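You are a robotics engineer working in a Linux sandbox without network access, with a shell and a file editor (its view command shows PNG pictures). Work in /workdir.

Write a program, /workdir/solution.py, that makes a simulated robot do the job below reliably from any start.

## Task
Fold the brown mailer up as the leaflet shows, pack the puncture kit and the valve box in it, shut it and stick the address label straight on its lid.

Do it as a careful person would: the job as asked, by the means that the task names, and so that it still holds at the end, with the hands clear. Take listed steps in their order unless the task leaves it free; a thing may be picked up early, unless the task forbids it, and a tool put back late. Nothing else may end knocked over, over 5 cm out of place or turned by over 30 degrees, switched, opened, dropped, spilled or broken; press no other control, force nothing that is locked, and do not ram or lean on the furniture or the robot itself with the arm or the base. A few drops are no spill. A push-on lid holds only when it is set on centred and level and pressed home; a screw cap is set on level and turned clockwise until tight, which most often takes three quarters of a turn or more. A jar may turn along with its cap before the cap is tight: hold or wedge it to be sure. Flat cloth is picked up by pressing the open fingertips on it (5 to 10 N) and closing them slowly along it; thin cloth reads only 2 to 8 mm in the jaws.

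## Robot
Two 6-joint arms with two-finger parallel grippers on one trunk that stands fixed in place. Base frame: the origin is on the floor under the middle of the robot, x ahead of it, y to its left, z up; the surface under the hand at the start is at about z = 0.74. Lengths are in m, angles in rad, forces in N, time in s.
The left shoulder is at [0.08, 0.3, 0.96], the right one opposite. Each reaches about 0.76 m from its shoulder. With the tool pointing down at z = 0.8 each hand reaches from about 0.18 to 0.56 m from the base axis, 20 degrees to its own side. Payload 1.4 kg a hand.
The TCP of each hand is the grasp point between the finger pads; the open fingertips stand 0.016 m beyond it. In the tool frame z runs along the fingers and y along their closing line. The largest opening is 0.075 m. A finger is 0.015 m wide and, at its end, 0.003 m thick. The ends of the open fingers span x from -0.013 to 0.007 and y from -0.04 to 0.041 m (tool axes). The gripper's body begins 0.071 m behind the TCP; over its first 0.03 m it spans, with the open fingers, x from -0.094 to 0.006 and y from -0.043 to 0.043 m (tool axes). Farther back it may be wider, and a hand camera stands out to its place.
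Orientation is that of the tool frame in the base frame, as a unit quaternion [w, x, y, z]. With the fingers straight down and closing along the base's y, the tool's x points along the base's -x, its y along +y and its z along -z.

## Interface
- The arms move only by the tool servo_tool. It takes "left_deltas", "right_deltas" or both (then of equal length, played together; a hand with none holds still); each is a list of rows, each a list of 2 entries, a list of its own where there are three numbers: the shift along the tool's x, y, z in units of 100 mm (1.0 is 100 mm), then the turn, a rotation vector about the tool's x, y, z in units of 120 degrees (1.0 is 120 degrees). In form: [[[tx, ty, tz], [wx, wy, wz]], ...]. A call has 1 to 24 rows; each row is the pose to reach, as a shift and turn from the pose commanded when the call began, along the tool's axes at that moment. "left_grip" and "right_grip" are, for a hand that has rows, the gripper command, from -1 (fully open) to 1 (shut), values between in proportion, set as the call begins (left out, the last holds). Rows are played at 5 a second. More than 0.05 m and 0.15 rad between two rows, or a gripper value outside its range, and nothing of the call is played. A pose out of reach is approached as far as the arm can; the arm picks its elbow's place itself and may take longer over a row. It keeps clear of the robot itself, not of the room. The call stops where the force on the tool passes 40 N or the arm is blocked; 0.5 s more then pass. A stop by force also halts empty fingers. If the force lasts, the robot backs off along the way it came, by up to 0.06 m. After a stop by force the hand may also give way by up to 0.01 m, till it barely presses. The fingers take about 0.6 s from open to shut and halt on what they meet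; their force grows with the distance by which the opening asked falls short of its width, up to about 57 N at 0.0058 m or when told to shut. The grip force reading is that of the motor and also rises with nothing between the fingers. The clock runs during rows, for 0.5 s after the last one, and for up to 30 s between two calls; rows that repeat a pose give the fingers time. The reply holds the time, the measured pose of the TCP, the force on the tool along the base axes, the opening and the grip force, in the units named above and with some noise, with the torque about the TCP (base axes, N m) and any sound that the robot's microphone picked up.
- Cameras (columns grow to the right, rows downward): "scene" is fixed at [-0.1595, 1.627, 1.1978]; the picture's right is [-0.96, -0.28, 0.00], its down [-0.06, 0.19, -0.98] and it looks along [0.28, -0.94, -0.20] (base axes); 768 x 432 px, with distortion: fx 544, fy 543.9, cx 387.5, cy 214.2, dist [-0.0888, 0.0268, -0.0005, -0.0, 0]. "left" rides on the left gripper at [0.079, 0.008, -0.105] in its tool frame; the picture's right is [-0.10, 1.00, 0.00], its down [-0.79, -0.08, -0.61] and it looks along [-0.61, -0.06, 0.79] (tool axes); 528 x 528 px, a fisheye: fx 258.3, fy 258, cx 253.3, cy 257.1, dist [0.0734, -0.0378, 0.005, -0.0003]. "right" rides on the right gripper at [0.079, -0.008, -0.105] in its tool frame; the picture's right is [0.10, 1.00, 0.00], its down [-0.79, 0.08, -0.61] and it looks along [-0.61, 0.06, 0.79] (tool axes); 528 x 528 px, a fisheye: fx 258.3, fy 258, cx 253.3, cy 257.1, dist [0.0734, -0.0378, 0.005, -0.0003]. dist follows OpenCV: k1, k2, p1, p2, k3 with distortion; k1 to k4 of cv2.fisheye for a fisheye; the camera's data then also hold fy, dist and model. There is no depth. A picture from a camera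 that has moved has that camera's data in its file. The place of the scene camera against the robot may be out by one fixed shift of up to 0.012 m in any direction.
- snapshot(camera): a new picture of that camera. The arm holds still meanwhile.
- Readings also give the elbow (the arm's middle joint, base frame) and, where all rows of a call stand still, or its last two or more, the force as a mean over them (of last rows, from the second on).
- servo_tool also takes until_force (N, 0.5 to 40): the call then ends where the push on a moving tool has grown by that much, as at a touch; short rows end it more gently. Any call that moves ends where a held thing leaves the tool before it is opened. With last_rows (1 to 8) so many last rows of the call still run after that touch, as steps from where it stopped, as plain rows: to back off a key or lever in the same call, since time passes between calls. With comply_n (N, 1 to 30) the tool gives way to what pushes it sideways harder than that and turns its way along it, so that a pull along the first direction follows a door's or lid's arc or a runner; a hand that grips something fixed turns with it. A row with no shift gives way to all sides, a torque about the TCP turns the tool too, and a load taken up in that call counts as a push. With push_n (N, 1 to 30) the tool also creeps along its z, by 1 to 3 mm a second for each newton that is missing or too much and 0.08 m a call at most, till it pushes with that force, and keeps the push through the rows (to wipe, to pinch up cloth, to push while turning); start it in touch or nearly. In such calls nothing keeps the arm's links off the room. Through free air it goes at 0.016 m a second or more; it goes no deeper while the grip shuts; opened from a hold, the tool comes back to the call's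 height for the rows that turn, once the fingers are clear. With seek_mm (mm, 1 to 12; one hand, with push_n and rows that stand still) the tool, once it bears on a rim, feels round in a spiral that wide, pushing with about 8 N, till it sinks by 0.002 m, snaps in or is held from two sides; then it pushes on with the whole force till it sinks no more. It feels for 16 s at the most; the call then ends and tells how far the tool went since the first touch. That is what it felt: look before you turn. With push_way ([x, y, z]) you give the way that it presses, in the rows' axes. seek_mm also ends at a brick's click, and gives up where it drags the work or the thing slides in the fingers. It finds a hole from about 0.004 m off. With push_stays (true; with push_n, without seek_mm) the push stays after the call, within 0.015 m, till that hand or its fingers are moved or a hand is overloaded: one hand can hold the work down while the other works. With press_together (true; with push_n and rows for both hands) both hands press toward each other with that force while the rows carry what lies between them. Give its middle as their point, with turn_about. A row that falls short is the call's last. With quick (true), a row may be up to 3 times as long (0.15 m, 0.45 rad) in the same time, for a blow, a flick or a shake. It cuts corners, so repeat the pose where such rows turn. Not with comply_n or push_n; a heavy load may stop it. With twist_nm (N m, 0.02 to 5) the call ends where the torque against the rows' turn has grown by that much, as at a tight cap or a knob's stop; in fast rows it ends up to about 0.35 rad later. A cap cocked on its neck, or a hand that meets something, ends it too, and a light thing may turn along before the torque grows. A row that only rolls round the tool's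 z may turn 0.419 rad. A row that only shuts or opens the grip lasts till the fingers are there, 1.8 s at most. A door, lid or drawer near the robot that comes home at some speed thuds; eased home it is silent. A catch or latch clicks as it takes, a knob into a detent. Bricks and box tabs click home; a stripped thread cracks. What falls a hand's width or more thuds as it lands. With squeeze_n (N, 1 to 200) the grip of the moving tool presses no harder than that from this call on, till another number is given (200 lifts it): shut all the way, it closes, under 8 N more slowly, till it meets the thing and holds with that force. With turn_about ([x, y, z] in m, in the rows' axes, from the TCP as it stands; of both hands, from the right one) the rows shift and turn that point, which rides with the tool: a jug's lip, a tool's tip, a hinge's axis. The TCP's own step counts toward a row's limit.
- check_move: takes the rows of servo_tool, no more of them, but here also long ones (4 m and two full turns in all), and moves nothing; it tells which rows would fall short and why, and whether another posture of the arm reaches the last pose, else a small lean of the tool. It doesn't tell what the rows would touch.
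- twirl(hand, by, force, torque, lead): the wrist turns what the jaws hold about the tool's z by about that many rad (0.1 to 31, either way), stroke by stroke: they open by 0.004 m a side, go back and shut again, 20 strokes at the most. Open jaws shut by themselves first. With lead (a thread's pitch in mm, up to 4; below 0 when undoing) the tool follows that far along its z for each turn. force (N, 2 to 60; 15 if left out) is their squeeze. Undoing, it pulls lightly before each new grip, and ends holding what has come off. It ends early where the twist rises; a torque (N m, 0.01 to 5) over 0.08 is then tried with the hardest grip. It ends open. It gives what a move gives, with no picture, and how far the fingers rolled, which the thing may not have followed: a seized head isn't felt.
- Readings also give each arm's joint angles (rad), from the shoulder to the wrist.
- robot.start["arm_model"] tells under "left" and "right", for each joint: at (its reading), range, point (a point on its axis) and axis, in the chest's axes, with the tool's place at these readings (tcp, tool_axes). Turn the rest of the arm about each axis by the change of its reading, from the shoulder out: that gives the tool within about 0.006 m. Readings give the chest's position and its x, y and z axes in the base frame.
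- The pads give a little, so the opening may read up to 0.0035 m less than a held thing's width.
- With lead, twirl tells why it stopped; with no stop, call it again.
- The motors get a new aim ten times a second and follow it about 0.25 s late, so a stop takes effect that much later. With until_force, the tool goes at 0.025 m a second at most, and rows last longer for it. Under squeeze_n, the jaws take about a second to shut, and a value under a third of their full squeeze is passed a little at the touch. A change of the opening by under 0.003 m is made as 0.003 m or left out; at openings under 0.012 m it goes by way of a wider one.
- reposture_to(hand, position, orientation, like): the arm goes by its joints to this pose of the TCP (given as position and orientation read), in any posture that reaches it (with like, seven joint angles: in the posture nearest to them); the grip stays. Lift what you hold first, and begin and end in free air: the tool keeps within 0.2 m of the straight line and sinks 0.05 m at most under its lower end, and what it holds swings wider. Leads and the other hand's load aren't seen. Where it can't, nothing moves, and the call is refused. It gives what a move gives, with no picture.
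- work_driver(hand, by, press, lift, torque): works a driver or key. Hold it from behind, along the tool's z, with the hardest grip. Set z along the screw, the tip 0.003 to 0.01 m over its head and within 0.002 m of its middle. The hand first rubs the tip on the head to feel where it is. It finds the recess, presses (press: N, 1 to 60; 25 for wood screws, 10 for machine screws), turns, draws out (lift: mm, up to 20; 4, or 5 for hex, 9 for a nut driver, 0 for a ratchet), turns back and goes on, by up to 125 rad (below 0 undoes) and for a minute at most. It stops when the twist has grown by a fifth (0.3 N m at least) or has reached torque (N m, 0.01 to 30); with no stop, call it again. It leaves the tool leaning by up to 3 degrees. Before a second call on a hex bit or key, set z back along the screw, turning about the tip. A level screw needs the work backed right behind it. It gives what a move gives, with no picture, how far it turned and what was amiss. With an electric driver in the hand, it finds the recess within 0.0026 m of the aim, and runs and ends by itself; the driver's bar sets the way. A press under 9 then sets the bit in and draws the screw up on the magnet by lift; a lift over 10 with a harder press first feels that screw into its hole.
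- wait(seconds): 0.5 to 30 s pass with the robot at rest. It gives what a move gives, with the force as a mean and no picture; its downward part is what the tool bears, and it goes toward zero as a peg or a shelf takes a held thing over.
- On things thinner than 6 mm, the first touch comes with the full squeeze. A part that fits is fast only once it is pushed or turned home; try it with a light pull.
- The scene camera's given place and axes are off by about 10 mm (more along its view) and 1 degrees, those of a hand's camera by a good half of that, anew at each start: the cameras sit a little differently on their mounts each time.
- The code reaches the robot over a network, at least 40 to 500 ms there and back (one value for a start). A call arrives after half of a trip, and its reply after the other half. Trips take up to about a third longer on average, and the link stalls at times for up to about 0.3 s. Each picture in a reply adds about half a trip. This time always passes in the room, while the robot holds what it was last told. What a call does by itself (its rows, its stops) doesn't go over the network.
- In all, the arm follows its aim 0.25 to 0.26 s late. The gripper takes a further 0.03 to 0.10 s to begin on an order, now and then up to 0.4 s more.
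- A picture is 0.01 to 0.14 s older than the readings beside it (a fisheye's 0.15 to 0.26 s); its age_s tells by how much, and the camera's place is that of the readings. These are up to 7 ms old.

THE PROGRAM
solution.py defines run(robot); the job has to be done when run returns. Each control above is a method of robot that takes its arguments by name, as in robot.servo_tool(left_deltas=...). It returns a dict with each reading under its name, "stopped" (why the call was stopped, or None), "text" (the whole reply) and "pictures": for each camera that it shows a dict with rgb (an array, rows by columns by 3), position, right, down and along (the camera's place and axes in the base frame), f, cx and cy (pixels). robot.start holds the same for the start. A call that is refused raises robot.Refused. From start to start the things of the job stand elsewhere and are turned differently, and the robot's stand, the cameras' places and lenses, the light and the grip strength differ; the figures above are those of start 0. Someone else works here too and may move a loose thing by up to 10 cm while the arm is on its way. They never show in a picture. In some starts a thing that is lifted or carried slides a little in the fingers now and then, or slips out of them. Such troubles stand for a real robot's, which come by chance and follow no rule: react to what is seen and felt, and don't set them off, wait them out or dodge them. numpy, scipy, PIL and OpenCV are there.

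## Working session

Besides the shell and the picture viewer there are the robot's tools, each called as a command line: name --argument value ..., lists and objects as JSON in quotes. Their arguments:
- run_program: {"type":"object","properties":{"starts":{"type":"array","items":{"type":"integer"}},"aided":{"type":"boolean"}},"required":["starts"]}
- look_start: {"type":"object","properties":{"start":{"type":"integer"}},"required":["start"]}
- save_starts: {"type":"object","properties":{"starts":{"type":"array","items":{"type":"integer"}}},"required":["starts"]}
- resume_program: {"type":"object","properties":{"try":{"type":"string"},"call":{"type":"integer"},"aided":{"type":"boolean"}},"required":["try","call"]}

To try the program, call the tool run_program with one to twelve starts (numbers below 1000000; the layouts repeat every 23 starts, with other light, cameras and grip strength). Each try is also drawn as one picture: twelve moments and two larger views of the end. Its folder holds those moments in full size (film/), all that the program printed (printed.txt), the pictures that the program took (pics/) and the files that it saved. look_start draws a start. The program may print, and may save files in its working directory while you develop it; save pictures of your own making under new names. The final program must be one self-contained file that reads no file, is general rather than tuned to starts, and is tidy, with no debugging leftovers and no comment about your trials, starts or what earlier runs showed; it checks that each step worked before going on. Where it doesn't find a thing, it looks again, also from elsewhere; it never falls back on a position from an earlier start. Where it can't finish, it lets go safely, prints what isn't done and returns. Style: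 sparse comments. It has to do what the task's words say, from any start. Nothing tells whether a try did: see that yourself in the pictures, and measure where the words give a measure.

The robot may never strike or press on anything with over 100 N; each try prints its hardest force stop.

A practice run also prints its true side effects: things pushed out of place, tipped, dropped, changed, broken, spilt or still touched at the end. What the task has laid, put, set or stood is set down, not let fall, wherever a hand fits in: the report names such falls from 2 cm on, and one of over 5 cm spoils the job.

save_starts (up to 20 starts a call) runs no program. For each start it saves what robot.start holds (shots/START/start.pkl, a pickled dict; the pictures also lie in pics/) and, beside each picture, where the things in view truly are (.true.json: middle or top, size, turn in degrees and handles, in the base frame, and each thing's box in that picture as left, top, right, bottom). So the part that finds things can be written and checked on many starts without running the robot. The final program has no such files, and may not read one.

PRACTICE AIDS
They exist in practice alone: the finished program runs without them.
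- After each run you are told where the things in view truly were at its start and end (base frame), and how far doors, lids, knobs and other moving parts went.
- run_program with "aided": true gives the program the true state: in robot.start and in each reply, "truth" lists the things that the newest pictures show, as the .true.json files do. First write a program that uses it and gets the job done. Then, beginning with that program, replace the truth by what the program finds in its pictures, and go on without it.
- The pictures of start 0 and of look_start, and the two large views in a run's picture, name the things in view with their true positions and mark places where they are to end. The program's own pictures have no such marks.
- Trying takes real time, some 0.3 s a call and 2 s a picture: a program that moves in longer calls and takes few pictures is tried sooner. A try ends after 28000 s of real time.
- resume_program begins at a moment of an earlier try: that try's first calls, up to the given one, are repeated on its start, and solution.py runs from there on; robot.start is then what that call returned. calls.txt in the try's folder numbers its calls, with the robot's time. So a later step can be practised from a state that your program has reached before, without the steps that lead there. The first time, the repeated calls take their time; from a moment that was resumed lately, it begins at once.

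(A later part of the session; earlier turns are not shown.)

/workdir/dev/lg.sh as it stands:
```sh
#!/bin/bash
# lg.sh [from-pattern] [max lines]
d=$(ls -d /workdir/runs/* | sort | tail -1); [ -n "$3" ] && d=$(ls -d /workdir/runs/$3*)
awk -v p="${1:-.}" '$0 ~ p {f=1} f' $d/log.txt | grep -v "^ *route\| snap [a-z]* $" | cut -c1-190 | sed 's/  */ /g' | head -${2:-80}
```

resume_program --try "runs/019_start13" --call 27 --aided true

```text
start 13: the program ran to its end; ended at 138 s after 62 calls; force stops 0; side effects: spares box is still touched; picture: runs/024_start13/film.png
truly, at the start (base frame, m): brown mailer middle [0.39, -0.017, 0.741], turned -42.0 degrees; puncture kit middle [0.247, 0.293, 0.748], turned 168.0 degrees; brown mailer inside top [0.393, -0.014, 0.743], turned -42.0 degrees; valve box middle [0.396, 0.38, 0.748], turned 95.0 degrees; address label middle [0.316, -0.325, 0.815], turned -114.0 degrees; brown mailer front wall middle [0.331, -0.083, 0.741], turned to 0.0 degrees (shut 90.0, open 0.0); brown mailer right front ear middle [0.412, -0.154, 0.741], turned to -0.0 degrees (shut 90.0, open 0.0); brown mailer left front ear middle [0.252, -0.012, 0.741], turned to -0.0 degrees (shut 90.0, open 0.0); brown mailer left back ear middle [0.368, 0.12, 0.741], turned to 0.0 degrees (shut 90.0, open 0.0); brown mailer left lid wing middle [0.44, 0.177, 0.741], turned to 0.0 degrees (shut 90.0, open 0.0); brown mailer left inner wall middle [0.261, 0.097, 0.741], turned to 0.0 degrees (shut 90.0, open 0.0); brown mailer right outer wall middle [0.473, -0.091, 0.741], turned to 0.0 degrees (shut 90.0, open 0.0); brown mailer left wall top middle [0.284, 0.077, 0.741], turned to 0.0 degrees (shut 90.0, open 0.0); brown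 mailer left outer wall middle [0.307, 0.057, 0.741], turned to 0.0 degrees (shut 90.0, open 0.0); brown mailer right wall top middle [0.496, -0.111, 0.741], turned to 0.0 degrees (shut 90.0, open 0.0); label feeder middle [0.34, -0.335, 0.777], turned -114.0 degrees
truly, at the end (base frame, m): brown mailer middle [0.392, -0.016, 0.741], turned -40.0 degrees; puncture kit middle [0.247, 0.293, 0.748], turned 168.0 degrees; brown mailer inside top [0.395, -0.013, 0.743], turned -40.0 degrees; valve box middle [0.396, 0.38, 0.748], turned 95.0 degrees; address label middle [0.316, -0.325, 0.815], turned -114.0 degrees; brown mailer left outer wall middle [0.308, 0.056, 0.742], turned to 0.0 degrees (shut 90.0, open 0.0); brown mailer front wall middle [0.335, -0.084, 0.742], turned to 0.0 degrees (shut 90.0, open 0.0); brown mailer back wall middle [0.45, 0.052, 0.742], turned to 0.0 degrees (shut 90.0, open 0.0); brown mailer left back ear middle [0.367, 0.12, 0.742], turned to 0.0 degrees (shut 90.0, open 0.0); brown mailer right front ear middle [0.417, -0.152, 0.742], turned to 0.0 degrees (shut 90.0, open 0.0); brown mailer left wall top middle [0.284, 0.076, 0.742], turned to -0.0 degrees (shut 90.0, open 0.0); brown mailer left inner wall middle [0.261, 0.095, 0.742], turned to -0.0 degrees (shut 90.0, open 0.0); brown mailer left front ear middle [0.254, -0.014, 0.742], turned to 0.0 degrees (shut 90.0, open 0.0); brown mailer right outer wall middle [0.477, -0.088, 0.742], turned to 0.0 degrees (shut 90.0, open 0.0); brown mailer right wall top middle [0.5, -0.108, 0.742], turned to -0.0 degrees (shut 90.0, open 0.0); brown mailer lid middle [0.506, 0.118, 0.742], turned to -0.0 degrees (shut 90.0, open 0.0)
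truly, parts that move: brown mailer front wall turns from 90 (shut) to 0 (open) degrees: 0 at the start, 0 to 0 on the way, 0 at the end; brown mailer right front ear turns from 90 (shut) to 0 (open) degrees: -0 at the start, -0 to -0 on the way, 0 at the end; brown mailer left front ear turns from 90 (shut) to 0 (open) degrees: -0 at the start, -0 to -0 on the way, 0 at the end; brown mailer left back ear turns from 90 (shut) to 0 (open) degrees: 0 at the start, 0 to 0 on the way, 0 at the end; brown mailer left lid wing turns from 90 (shut) to 0 (open) degrees: 0 at the start, 0 to 0 on the way, 0 at the end; brown mailer left inner wall turns from 90 (shut) to 0 (open) degrees: 0 at the start, 0 to 0 on the way, -0 at the end; brown mailer right outer wall turns from 90 (shut) to 0 (open) degrees: 0 at the start, 0 to 0 on the way, 0 at the end; brown mailer left wall top turns from 90 (shut) to 0 (open) degrees: 0 at the start, 0 to 0 on the way, -0 at the end
mark cracked 61
```

```bash
cd /workdir && dev/lg.sh . 200 | awk '/bear/{printf "%s", $0; next} {printf "\n%s", $0}' | grep -v "fit \|\] g 7[45].[0-9] $"
```

```text
28 l [-52.3 19. -5.2] e [-11.6 -4.7 -10.2] F [-1. 1. 30.] g 0.0 
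36 r [ 48.9 -22.2 53.8] e [13.9 46.4 16.6] F [-0. -1. -1.] g 74.4 mailer=(391, -17, 741, -41, 0)
44 r [ 49.8 -23.6 49.9] e [14.8 45. 12.7] F [ 1. -0. 0.] g 74.4 mailer=(391, -16, 741, -41, 0)
51 r [ 47.8 -22.3 51.3] e [12.8 46.3 14. ] F [ 1. 1. -1.] g 74.4 mailer=(392, -16, 741, -41, 0)
55 r [ 35.2 -86.8 13.4] e [0.2 1.3 0.1] F [1. 0. 1.] g 74.4 mailer=(392, -16, 741, -40, 0)
MARK cracked 61
62 r [ 38.2 -125.4 9.8] e [ 3.2 0.6 -0.2] F [-0. 0. 2.] g 0.0 
63 r [ 34.5 -127.8 8.9] e [-0.5 -1.8 -1.1] F [ 0. -1. 1.] g 0.0 
65 r [ 36.9 -125. 10.5] e [1.9 1. 0.5] F [-2. -0. 0.] g 0.0 
66 r [ 37.1 -117.8 2.5] e [ 2.1 -4.8 2.5] F [ 0. -10. 12.] g 0.0 
67 r [ 51.9 -85.2 27.9] e [16.9 26.3 20.8] F [ 1. -0. -2.] g 0.0  bear 6.0
68 r [ 47.3 -88. 30.2] e [12.3 20.7 15.9] F [ 1. 0. -1.] g 0.0  bear 3.0
69 r [ 39.8 -97.1 26.4] e [4.8 7.2 4.6] F [ 1. -0. -1.] g 0.0  bear 0.0
70 r [ 36.9 -97.4 30.9] e [1.9 0.8 1.8] F [-1. -0. -2.] g 0.0  bear 0.0
71 r [ 36.7 -87. 39.1] e [1.7 1.4 2.2] F [ 1. -2. -2.] g 0.0  bear 0.0
72 r [ 36.2 -76.8 44.6] e [1.2 1.6 2.4] F [ 1. -0. -2.] g 0.0  bear 0.0
73 r [ 36.2 -67.2 46.1] e [1.2 0.8 1. ] F [ 1. -1. 1.] g 0.0  bear 0.0
74 r [ 35.3 -56.4 46.7] e [0.3 0.9 1.3] F [-1. -2. 1.] g 0.0  bear 0.0
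75 r [ 36.8 -44.7 44.2] e [1.8 1.3 1.3] F [-1. -0. 1.] g 0.0  bear 0.0
76 r [ 35.9 -35.3 38.4] e [0.9 0.6 0.9] F [-1. -2. 1.] g 0.0  bear 0.0
77 r [ 36.5 -27.6 28.9] e [ 1.5 -0.1 -0.7] F [-1. -1. 1.] g 0.0  bear 0.1
78 r [ 37.5 -22.2 20.3] e [ 2.5 -0.9 0.5] F [-0. -2. 1.] g 0.0  bear 0.0
79 r [ 38.1 -19.4 12.8] e [ 3.1 -0.6 0.2] F [-1. -2. 1.] g 0.0  bear 0.4
82 r [ 37.1 -18. 13.4] e [2.1 0.8 0.8] F [-1. -2. 1.] g 0.0 
83 r [ 37. -26.3 29.5] e [ 2. 1.1 -0.1] F [ 0. 3. -2.] g 0.0 
84 r [ 37.6 -44.4 42.3] e [ 2.6 1.7 -0.6] F [-0. 2. -2.] g 0.0 
85 r [ 36.9 -67. 44.9] e [ 1.9 1. -0.2] F [ 1. 2. -1.] g 0.0 
86 r [ 37.3 -93.6 51.6] e [2.3 1.4 1.6] F [-0. 1. -2.] g 0.0 
88 r [ 37.3 -94. 51.6] e [2.3 1. 1.6] F [-0. 1. -2.] g 0.0 
```

```bash
cd /workdir && grep -v snap runs/014_start6/log.txt | sed -n '41,70p' | cut -c1-150 | sed 's/  */ /g'; echo; grep -v snap runs/013_start6/log.txt | tail -32 | cut -c1-150 | sed 's/  */ /g'
```

```text
40 l [-95. -83.6 23. ] e [ 3.1 -3.6 0.5] F [-4. 1. -1.] g 74.9 mailer=(338, 121, 742, -108, 0) front_ear_l=15
41 l [-90.7 -83.6 34.2] e [ 1.7 -3.6 -1.9] F [-4. -1. 0.] g 74.9 mailer=(338, 121, 741, -108, 0) front_ear_l=27
43 l [-117.4 -77.9 29.1] e [-2.1 2.1 -0.4] F [ 2. -3. 0.] g 74.9 front_ear_l=8
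44 l [-114.5 -81.4 28.9] e [ 0.8 -1.4 -0.6] F [-1. 0. 1.] g 74.9 
45 l [-114.8 -79.8 29.9] e [0.5 0.2 0.4] F [ 1. -0. -2.] g 74.9 
47 l [-110.8 -81.8 22.4] e [ 1.5 -1.8 0.3] F [-1. -0. 1.] g 74.9 
48 l [-100.7 -81.5 22.8] e [-1.4 -1.5 0.3] F [-2. 2. -1.] g 74.9 
50 l [-91. -79.2 32.9] e [-3.7 0.8 -0.6] F [-3. 2. -2.] g 74.9 mailer=(338, 121, 742, -108, 0) front_ear_l=25
== to 45
52 l [-86.6 -78.3 49.1] e [-4.5 1.7 -2.4] F [-1. 1. -2.] g 74.9 mailer=(338, 121, 742, -108, 1) outer_r=1 front_ear_l=39 front_ear_r=1 back_ear_r=1
54 l [-99.8 -80.3 31.3] e [-0.5 -0.3 1.8] F [ 1. -1. 1.] g 74.9 mailer=(338, 121, 741, -108, 0) front_ear_l=17
56 l [-99.9 -80.1 31.4] e [-0.6 -0.1 1.8] F [ 0. -1. 2.] g 74.9 
== to 60
57 l [-72.5 -80.1 49.4] e [-3.6 -0.1 -2.1] F [-2. 2. -2.] g 74.9 mailer=(338, 121, 742, -108, 0) front_ear_l=52
59 l [-99.9 -78.4 29.5] e [-0.6 1.6 -0. ] F [ 2. -2. -1.] g 74.9 mailer=(338, 121, 741, -108, 0) front_ear_l=24
61 l [-99.9 -78.3 29.5] e [-0.6 1.7 0. ] F [ 0. -1. 2.] g 74.9 
== to 75
62 l [-63.4 -80.7 50.4] e [-4.1 -0.7 -1.1] F [-3. 2. -2.] g 74.9 mailer=(338, 121, 742, -108, 0) front_ear_l=62
64 l [-88.4 -80.7 30.3] e [ 0.9 -0.7 0.8] F [ 2. -2. 1.] g 74.9 mailer=(338, 121, 741, -108, 0) front_ear_l=30
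66 l [-88.5 -80.5 30.3] e [ 0.8 -0.5 0.8] F [ 1. -1. 1.] g 74.9 
== to 90
67 l [-56. -80.4 49.8] e [-4.7 -0.4 -1.7] F [-2. 1. -2.] g 74.9 mailer=(338, 121, 742, -107, 1) front_ear_l=73
69 l [-88. -79.2 30.8] e [1.3 0.8 1.3] F [ 1. -2. -0.] g 74.9 mailer=(338, 121, 741, -107, 0) front_ear_l=35
71 l [-88.1 -79.1 30.7] e [1.2 0.9 1.2] F [ 1. -2. 0.] g 74.9 
== to 110
72 l [-44.6 -80. 49. ] e [-4.1 0. -2.5] F [-2. 1. -1.] g 74.9 mailer=(338, 122, 742, -107, 0) front_ear_l=98
74 l [-88.4 -78.5 31.3] e [0.8 1.5 1.8] F [ 1. -2. 1.] g 74.9 mailer=(338, 122, 741, -107, 0) front_ear_l=49
76 l [-88.6 -78.3 31.3] e [0.7 1.7 1.8] F [ 1. -2. -0.] g 74.9 
== to 130
77 l [-31.5 -79.8 50. ] e [-4.8 0.2 -1.5] F [-3. 2. -0.] g 74.9 mailer=(338, 122, 742, -107, 0) front_ear_l=122

27 r [71.1 0. -0. ] e [ 1.1 0. -3. ] F [ 4. 1. 13.] g 0.0 
 fit 146 [339. 128.7] -107.02431670043184 tipM [70.5 2.1 0.8]
29 l [-109.5 -81.5 17.2] e [-0.1 -1.5 -0.6] F [ 0. -0. 0.] g 74.9 
30 l [-109.1 -82.2 16.7] e [ 0.2 -2.2 -1.1] F [ 0. 2. -1.] g 74.9 
31 l [-109.9 -79.5 18.5] e [-0.6 0.5 0.7] F [ 0. -1. -2.] g 74.9 
 fit 65 [339.6 128. ] -107.03491967296554 tipM [-110.6 -80.9 17.9]
33 l [-105.5 -80. 8.4] e [-1.2 0. 0.6] F [-0. -1. 2.] g 74.9 
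34 l [-105.5 -79.9 7.4] e [-1.2 0.1 -0.4] F [-1. 1. 3.] g 74.9 
35 l [-98.3 -80.3 7.9] e [ 1.7 -0.3 0.1] F [-5. 2. 2.] g 74.9 
37 l [-95.9 -82.8 19.8] e [ 2.2 -2.8 -2.7] F [-5. -0. -1.] g 74.9 mailer=(339, 121, 741, -108, 0) front_ear_l=13
38 l [-91.1 -82.7 34. ] e [ 1.3 -2.7 -2.1] F [-4. -2. -0.] g 74.9 front_ear_l=28
39 l [-75.4 -80.3 44.9] e [ 8. -0.3 -2.9] F [-0. 1. -2.] g 74.9 front_ear_l=8
== to 60
41 l [-60.7 -79.7 38.1] e [2.2 0.3 0.3] F [0. 0. 1.] g 74.9 
43 l [-91.1 -78.3 33. ] e [ 0.4 1.7 -0.8] F [-0. -2. 1.] g 74.9 
45 l [-91.2 -78.2 33. ] e [ 0.4 1.8 -0.7] F [ 1. -1. 1.] g 74.9 
== to 90
46 l [-46.5 -79.8 46.4] e [1.5 0.2 0.5] F [-1. 1. 0.] g 74.9 mailer=(339, 122, 741, -108, 0)
48 l [-92.2 -78.3 33.9] e [-0.7 1.7 0.2] F [ 1. -2. -0.] g 74.9 
50 l [-92.4 -78.2 33.9] e [-0.8 1.8 0.2] F [ 1. -2. 1.] g 74.9 
== to 110
51 l [-37.2 -80. 46.1] e [0. 0. 0.2] F [-1. 1. 0.] g 74.9 
53 l [-92.8 -78.5 34.4] e [-1.2 1.5 0.6] F [ 1. -1. 1.] g 74.9 
55 l [-92.9 -78.4 34.3] e [-1.3 1.6 0.5] F [ 1. -2. -0.] g 74.9 
== to 130
56 l [-22.4 -81.2 47.1] e [ 1. -1.2 1.3] F [-1. 0. -0.] g 74.9 
58 l [-92. -78.6 33.9] e [-0.4 1.4 0.2] F [ 1. -1. 0.] g 74.9 
60 l [-92. -78.4 33.9] e [-0.5 1.6 0.2] F [ 0. -2. 1.] g 74.9 
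== to 150
61 l [-13.2 -80.7 37.7] e [ 1.8 -0.7 -0.2] F [-0. 1. -1.] g 74.9 
63 l [-91.5 -77.1 34.2] e [-0. 2.9 0.5] F [ 0. -1. 1.] g 74.9 
65 l [-91.6 -77.1 34.2] e [-0. 2.9 0.5] F [ 1. -0. -0.] g 74.9 
```

```bash
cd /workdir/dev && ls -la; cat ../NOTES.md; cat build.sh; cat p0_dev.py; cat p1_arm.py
```

```text
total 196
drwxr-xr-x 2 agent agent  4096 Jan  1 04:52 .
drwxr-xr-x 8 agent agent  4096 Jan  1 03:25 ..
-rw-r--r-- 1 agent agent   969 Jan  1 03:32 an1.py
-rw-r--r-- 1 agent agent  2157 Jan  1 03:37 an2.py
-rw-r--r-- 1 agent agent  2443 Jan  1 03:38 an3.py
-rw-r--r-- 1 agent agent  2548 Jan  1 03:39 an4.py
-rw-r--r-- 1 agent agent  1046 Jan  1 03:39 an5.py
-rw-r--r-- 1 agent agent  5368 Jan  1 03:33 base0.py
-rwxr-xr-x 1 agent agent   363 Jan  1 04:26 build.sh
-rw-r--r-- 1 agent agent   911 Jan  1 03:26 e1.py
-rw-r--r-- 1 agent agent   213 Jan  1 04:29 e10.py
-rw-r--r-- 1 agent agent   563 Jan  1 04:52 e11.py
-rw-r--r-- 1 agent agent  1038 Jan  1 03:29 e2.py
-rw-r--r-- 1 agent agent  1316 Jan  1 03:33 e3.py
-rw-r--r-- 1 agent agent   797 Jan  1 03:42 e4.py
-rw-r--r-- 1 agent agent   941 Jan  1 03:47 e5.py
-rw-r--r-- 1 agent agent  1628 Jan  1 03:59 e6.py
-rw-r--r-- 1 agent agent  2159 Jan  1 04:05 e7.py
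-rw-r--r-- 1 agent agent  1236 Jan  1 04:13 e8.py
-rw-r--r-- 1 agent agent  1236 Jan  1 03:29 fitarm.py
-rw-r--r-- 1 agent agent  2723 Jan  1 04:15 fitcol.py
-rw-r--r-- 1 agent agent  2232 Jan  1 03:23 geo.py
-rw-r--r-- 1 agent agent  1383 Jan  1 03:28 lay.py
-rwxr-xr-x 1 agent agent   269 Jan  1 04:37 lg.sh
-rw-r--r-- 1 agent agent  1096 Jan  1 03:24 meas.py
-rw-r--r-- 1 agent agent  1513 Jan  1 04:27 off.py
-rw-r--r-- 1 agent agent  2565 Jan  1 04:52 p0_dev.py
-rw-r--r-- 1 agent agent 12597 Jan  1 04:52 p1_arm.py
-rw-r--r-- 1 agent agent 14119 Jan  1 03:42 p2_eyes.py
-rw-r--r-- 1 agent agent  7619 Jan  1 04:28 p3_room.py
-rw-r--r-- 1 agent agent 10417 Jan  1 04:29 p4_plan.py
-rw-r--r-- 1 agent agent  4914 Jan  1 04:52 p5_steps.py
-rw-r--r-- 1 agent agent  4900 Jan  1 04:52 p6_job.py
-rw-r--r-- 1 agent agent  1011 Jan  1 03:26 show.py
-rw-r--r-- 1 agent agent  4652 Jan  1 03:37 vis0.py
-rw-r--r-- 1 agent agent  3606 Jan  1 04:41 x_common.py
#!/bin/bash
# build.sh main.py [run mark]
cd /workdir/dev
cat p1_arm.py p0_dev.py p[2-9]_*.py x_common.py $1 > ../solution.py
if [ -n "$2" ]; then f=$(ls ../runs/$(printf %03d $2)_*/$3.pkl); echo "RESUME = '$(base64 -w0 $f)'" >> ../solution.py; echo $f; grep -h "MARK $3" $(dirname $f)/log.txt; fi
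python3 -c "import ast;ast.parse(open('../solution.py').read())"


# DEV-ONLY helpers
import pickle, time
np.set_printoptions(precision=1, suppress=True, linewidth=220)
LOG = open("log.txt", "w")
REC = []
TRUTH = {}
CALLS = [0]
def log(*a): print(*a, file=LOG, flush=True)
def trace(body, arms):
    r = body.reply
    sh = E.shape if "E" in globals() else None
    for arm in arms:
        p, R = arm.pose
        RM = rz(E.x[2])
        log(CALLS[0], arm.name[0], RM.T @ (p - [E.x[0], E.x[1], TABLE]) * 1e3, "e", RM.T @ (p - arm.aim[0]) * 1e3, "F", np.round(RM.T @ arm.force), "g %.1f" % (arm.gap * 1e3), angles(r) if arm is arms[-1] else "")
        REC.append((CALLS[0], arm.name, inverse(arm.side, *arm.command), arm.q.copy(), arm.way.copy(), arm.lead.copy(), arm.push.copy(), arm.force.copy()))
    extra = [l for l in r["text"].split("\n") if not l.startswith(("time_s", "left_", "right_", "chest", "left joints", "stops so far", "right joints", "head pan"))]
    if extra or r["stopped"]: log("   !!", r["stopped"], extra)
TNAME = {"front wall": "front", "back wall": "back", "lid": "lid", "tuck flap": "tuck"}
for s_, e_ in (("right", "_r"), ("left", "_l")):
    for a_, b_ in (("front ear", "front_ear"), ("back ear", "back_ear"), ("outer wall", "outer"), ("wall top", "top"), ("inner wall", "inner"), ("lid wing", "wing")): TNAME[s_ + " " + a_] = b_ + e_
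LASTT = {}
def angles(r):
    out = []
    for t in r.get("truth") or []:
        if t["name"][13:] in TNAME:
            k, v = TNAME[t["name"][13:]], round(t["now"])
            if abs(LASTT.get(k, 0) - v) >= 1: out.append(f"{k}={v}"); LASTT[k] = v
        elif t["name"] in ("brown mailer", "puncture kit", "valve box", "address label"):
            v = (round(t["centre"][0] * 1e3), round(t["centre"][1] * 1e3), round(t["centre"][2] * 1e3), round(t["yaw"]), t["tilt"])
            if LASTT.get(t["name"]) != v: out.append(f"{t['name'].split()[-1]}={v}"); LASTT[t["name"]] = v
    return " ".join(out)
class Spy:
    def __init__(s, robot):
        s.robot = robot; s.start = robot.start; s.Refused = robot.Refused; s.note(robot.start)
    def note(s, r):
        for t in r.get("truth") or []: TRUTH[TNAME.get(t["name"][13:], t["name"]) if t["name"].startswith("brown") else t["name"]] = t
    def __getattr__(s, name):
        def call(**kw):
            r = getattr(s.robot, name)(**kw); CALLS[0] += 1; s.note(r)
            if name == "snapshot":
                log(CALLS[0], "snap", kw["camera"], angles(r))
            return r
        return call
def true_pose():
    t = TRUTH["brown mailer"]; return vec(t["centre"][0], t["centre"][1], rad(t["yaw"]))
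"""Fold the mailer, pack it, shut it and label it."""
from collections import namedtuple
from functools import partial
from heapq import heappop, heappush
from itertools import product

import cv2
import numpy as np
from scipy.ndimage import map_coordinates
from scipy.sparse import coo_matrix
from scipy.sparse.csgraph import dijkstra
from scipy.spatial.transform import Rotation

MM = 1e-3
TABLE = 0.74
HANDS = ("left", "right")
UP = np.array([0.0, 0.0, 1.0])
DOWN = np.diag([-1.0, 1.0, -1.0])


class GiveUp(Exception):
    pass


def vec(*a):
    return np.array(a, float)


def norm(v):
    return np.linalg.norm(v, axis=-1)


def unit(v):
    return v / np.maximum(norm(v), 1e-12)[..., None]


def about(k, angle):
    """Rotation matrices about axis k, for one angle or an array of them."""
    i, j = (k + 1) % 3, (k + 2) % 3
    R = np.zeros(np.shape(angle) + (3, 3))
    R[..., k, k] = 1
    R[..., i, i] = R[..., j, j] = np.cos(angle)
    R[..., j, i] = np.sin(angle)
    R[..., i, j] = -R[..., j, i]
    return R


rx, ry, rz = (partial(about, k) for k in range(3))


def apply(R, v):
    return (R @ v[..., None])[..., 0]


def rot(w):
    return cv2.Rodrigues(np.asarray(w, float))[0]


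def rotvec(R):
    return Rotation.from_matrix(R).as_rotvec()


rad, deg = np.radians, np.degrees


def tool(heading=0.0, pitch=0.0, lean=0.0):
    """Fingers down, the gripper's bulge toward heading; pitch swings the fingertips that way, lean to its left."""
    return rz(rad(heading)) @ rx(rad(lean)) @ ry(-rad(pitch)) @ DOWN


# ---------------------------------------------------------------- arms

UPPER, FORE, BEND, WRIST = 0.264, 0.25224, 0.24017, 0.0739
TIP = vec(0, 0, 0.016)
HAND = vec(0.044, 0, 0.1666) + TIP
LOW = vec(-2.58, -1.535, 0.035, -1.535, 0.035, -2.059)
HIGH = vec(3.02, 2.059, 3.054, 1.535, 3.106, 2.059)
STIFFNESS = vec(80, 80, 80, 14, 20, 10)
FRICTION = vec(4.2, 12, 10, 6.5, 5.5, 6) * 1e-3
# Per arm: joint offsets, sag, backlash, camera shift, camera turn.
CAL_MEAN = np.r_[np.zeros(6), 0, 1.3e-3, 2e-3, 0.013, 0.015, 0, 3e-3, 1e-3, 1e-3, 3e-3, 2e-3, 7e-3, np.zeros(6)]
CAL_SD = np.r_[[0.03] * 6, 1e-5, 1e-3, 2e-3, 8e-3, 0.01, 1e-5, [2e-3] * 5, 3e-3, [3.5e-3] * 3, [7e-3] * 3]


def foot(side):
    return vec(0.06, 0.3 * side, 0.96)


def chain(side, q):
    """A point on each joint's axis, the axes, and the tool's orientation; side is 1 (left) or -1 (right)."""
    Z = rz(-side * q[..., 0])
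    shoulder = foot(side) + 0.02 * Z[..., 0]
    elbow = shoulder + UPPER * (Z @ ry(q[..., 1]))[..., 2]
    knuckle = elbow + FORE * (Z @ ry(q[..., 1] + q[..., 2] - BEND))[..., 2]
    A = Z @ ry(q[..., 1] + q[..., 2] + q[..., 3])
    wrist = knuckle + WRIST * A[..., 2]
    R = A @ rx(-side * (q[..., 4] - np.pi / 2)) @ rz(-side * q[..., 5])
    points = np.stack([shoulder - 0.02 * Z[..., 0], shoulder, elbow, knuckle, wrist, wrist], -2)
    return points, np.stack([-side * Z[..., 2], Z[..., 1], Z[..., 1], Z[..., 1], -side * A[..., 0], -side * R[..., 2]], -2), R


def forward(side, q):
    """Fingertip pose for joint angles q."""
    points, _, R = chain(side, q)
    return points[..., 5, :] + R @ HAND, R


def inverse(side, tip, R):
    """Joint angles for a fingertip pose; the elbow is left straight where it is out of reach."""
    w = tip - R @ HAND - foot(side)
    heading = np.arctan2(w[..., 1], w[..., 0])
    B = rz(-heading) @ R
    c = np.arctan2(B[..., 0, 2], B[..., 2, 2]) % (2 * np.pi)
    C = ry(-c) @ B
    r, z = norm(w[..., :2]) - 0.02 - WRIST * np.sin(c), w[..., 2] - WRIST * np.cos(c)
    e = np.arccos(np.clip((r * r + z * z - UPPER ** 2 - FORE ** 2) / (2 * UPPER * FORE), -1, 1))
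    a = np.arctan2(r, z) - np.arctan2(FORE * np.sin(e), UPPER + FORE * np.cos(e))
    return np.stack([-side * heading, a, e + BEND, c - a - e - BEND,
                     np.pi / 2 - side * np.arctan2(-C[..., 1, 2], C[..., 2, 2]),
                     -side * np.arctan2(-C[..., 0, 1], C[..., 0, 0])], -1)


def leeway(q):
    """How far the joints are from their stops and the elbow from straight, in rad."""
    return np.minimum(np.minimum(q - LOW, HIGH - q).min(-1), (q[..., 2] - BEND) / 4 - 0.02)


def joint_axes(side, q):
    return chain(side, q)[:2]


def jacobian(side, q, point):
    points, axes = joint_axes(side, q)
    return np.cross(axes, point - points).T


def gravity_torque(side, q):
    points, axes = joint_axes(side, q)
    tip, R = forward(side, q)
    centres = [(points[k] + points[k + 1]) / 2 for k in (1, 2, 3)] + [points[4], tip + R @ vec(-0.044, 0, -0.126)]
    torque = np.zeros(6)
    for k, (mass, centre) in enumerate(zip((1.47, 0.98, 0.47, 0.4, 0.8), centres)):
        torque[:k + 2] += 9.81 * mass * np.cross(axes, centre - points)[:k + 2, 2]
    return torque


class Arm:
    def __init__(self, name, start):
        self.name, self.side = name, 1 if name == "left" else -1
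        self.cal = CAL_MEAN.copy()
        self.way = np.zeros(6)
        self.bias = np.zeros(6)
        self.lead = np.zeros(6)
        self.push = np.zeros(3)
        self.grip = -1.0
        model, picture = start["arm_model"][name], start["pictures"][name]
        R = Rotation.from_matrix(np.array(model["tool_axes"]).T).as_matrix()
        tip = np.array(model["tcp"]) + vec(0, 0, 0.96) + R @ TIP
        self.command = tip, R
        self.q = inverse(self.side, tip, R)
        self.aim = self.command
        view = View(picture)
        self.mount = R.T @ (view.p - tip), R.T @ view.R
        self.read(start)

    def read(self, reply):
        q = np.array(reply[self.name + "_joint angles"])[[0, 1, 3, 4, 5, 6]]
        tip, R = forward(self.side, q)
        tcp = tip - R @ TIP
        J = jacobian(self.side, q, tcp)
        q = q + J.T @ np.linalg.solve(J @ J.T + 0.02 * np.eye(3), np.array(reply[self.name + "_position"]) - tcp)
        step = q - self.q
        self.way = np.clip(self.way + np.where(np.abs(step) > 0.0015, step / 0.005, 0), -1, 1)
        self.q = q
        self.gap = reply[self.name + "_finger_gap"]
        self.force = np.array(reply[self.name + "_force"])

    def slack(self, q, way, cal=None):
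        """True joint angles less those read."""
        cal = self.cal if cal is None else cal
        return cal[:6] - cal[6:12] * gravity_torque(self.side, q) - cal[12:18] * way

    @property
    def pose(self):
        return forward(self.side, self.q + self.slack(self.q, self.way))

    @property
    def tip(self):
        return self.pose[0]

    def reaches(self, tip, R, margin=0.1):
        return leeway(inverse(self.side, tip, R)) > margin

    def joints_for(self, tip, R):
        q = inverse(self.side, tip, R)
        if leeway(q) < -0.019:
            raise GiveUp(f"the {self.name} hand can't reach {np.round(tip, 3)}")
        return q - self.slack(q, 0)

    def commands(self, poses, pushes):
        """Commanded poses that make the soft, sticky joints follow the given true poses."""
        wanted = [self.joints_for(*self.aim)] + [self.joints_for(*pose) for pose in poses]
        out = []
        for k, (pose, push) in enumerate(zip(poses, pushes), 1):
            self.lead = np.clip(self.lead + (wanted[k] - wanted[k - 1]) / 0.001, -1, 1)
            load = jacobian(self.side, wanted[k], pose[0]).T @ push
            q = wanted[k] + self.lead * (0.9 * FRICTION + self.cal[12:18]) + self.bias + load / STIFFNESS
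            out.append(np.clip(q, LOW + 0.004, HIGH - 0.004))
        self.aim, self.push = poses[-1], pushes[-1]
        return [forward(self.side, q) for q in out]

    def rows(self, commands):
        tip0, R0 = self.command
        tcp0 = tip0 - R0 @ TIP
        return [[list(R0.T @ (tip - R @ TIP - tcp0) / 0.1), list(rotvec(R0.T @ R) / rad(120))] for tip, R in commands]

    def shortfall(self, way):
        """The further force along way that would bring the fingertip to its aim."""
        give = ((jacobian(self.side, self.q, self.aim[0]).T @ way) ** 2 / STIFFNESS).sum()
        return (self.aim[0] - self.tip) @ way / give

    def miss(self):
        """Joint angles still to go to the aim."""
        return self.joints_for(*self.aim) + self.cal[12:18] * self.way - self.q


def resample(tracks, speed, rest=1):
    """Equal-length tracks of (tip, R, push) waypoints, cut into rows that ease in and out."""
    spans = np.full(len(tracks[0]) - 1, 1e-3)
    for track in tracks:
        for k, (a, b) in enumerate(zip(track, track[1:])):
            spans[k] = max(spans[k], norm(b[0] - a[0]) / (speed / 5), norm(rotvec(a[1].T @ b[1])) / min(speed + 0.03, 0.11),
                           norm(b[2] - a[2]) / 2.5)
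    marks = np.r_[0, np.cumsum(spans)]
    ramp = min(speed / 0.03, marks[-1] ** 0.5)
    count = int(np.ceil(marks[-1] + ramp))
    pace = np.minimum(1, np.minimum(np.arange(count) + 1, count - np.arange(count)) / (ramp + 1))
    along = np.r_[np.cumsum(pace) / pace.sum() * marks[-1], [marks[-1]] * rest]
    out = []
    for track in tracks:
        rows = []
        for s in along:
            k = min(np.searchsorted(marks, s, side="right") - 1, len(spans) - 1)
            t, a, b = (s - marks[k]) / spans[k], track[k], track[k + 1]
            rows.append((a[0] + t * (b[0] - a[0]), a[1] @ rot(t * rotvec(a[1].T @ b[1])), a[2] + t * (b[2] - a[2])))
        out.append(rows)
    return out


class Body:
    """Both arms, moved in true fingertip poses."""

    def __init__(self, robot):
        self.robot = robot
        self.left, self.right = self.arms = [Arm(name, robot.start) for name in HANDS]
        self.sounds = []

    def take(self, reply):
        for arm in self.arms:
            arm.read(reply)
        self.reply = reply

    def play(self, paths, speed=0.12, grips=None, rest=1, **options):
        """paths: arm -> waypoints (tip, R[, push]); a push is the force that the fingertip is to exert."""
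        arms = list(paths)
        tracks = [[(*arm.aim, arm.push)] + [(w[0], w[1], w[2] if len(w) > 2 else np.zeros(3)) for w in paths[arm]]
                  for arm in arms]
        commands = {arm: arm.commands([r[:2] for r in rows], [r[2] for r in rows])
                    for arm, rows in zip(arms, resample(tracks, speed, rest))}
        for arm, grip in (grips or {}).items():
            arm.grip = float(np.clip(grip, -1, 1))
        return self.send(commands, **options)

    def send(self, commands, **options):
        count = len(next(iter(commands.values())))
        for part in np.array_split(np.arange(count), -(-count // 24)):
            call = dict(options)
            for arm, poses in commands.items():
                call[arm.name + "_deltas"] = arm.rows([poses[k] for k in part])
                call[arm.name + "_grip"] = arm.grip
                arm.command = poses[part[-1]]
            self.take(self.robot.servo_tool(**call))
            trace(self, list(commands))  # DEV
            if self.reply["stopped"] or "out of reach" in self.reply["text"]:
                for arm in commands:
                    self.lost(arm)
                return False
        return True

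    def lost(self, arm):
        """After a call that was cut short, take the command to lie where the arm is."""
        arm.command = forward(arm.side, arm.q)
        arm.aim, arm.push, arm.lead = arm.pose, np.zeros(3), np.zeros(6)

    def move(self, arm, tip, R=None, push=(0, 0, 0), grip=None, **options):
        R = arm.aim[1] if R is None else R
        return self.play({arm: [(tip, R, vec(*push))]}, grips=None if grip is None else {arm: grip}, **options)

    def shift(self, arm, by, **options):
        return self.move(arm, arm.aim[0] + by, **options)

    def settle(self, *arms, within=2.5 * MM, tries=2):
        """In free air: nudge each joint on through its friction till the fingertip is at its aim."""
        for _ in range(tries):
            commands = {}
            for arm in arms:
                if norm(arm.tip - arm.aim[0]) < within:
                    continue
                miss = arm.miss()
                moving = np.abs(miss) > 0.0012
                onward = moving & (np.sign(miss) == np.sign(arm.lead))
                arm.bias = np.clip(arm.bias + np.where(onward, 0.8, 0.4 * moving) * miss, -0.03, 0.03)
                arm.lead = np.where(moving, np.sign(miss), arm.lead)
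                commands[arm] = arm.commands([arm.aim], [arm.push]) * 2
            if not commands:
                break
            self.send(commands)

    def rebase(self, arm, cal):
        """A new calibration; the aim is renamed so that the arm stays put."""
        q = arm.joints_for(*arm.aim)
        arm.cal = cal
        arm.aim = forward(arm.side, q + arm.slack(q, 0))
```

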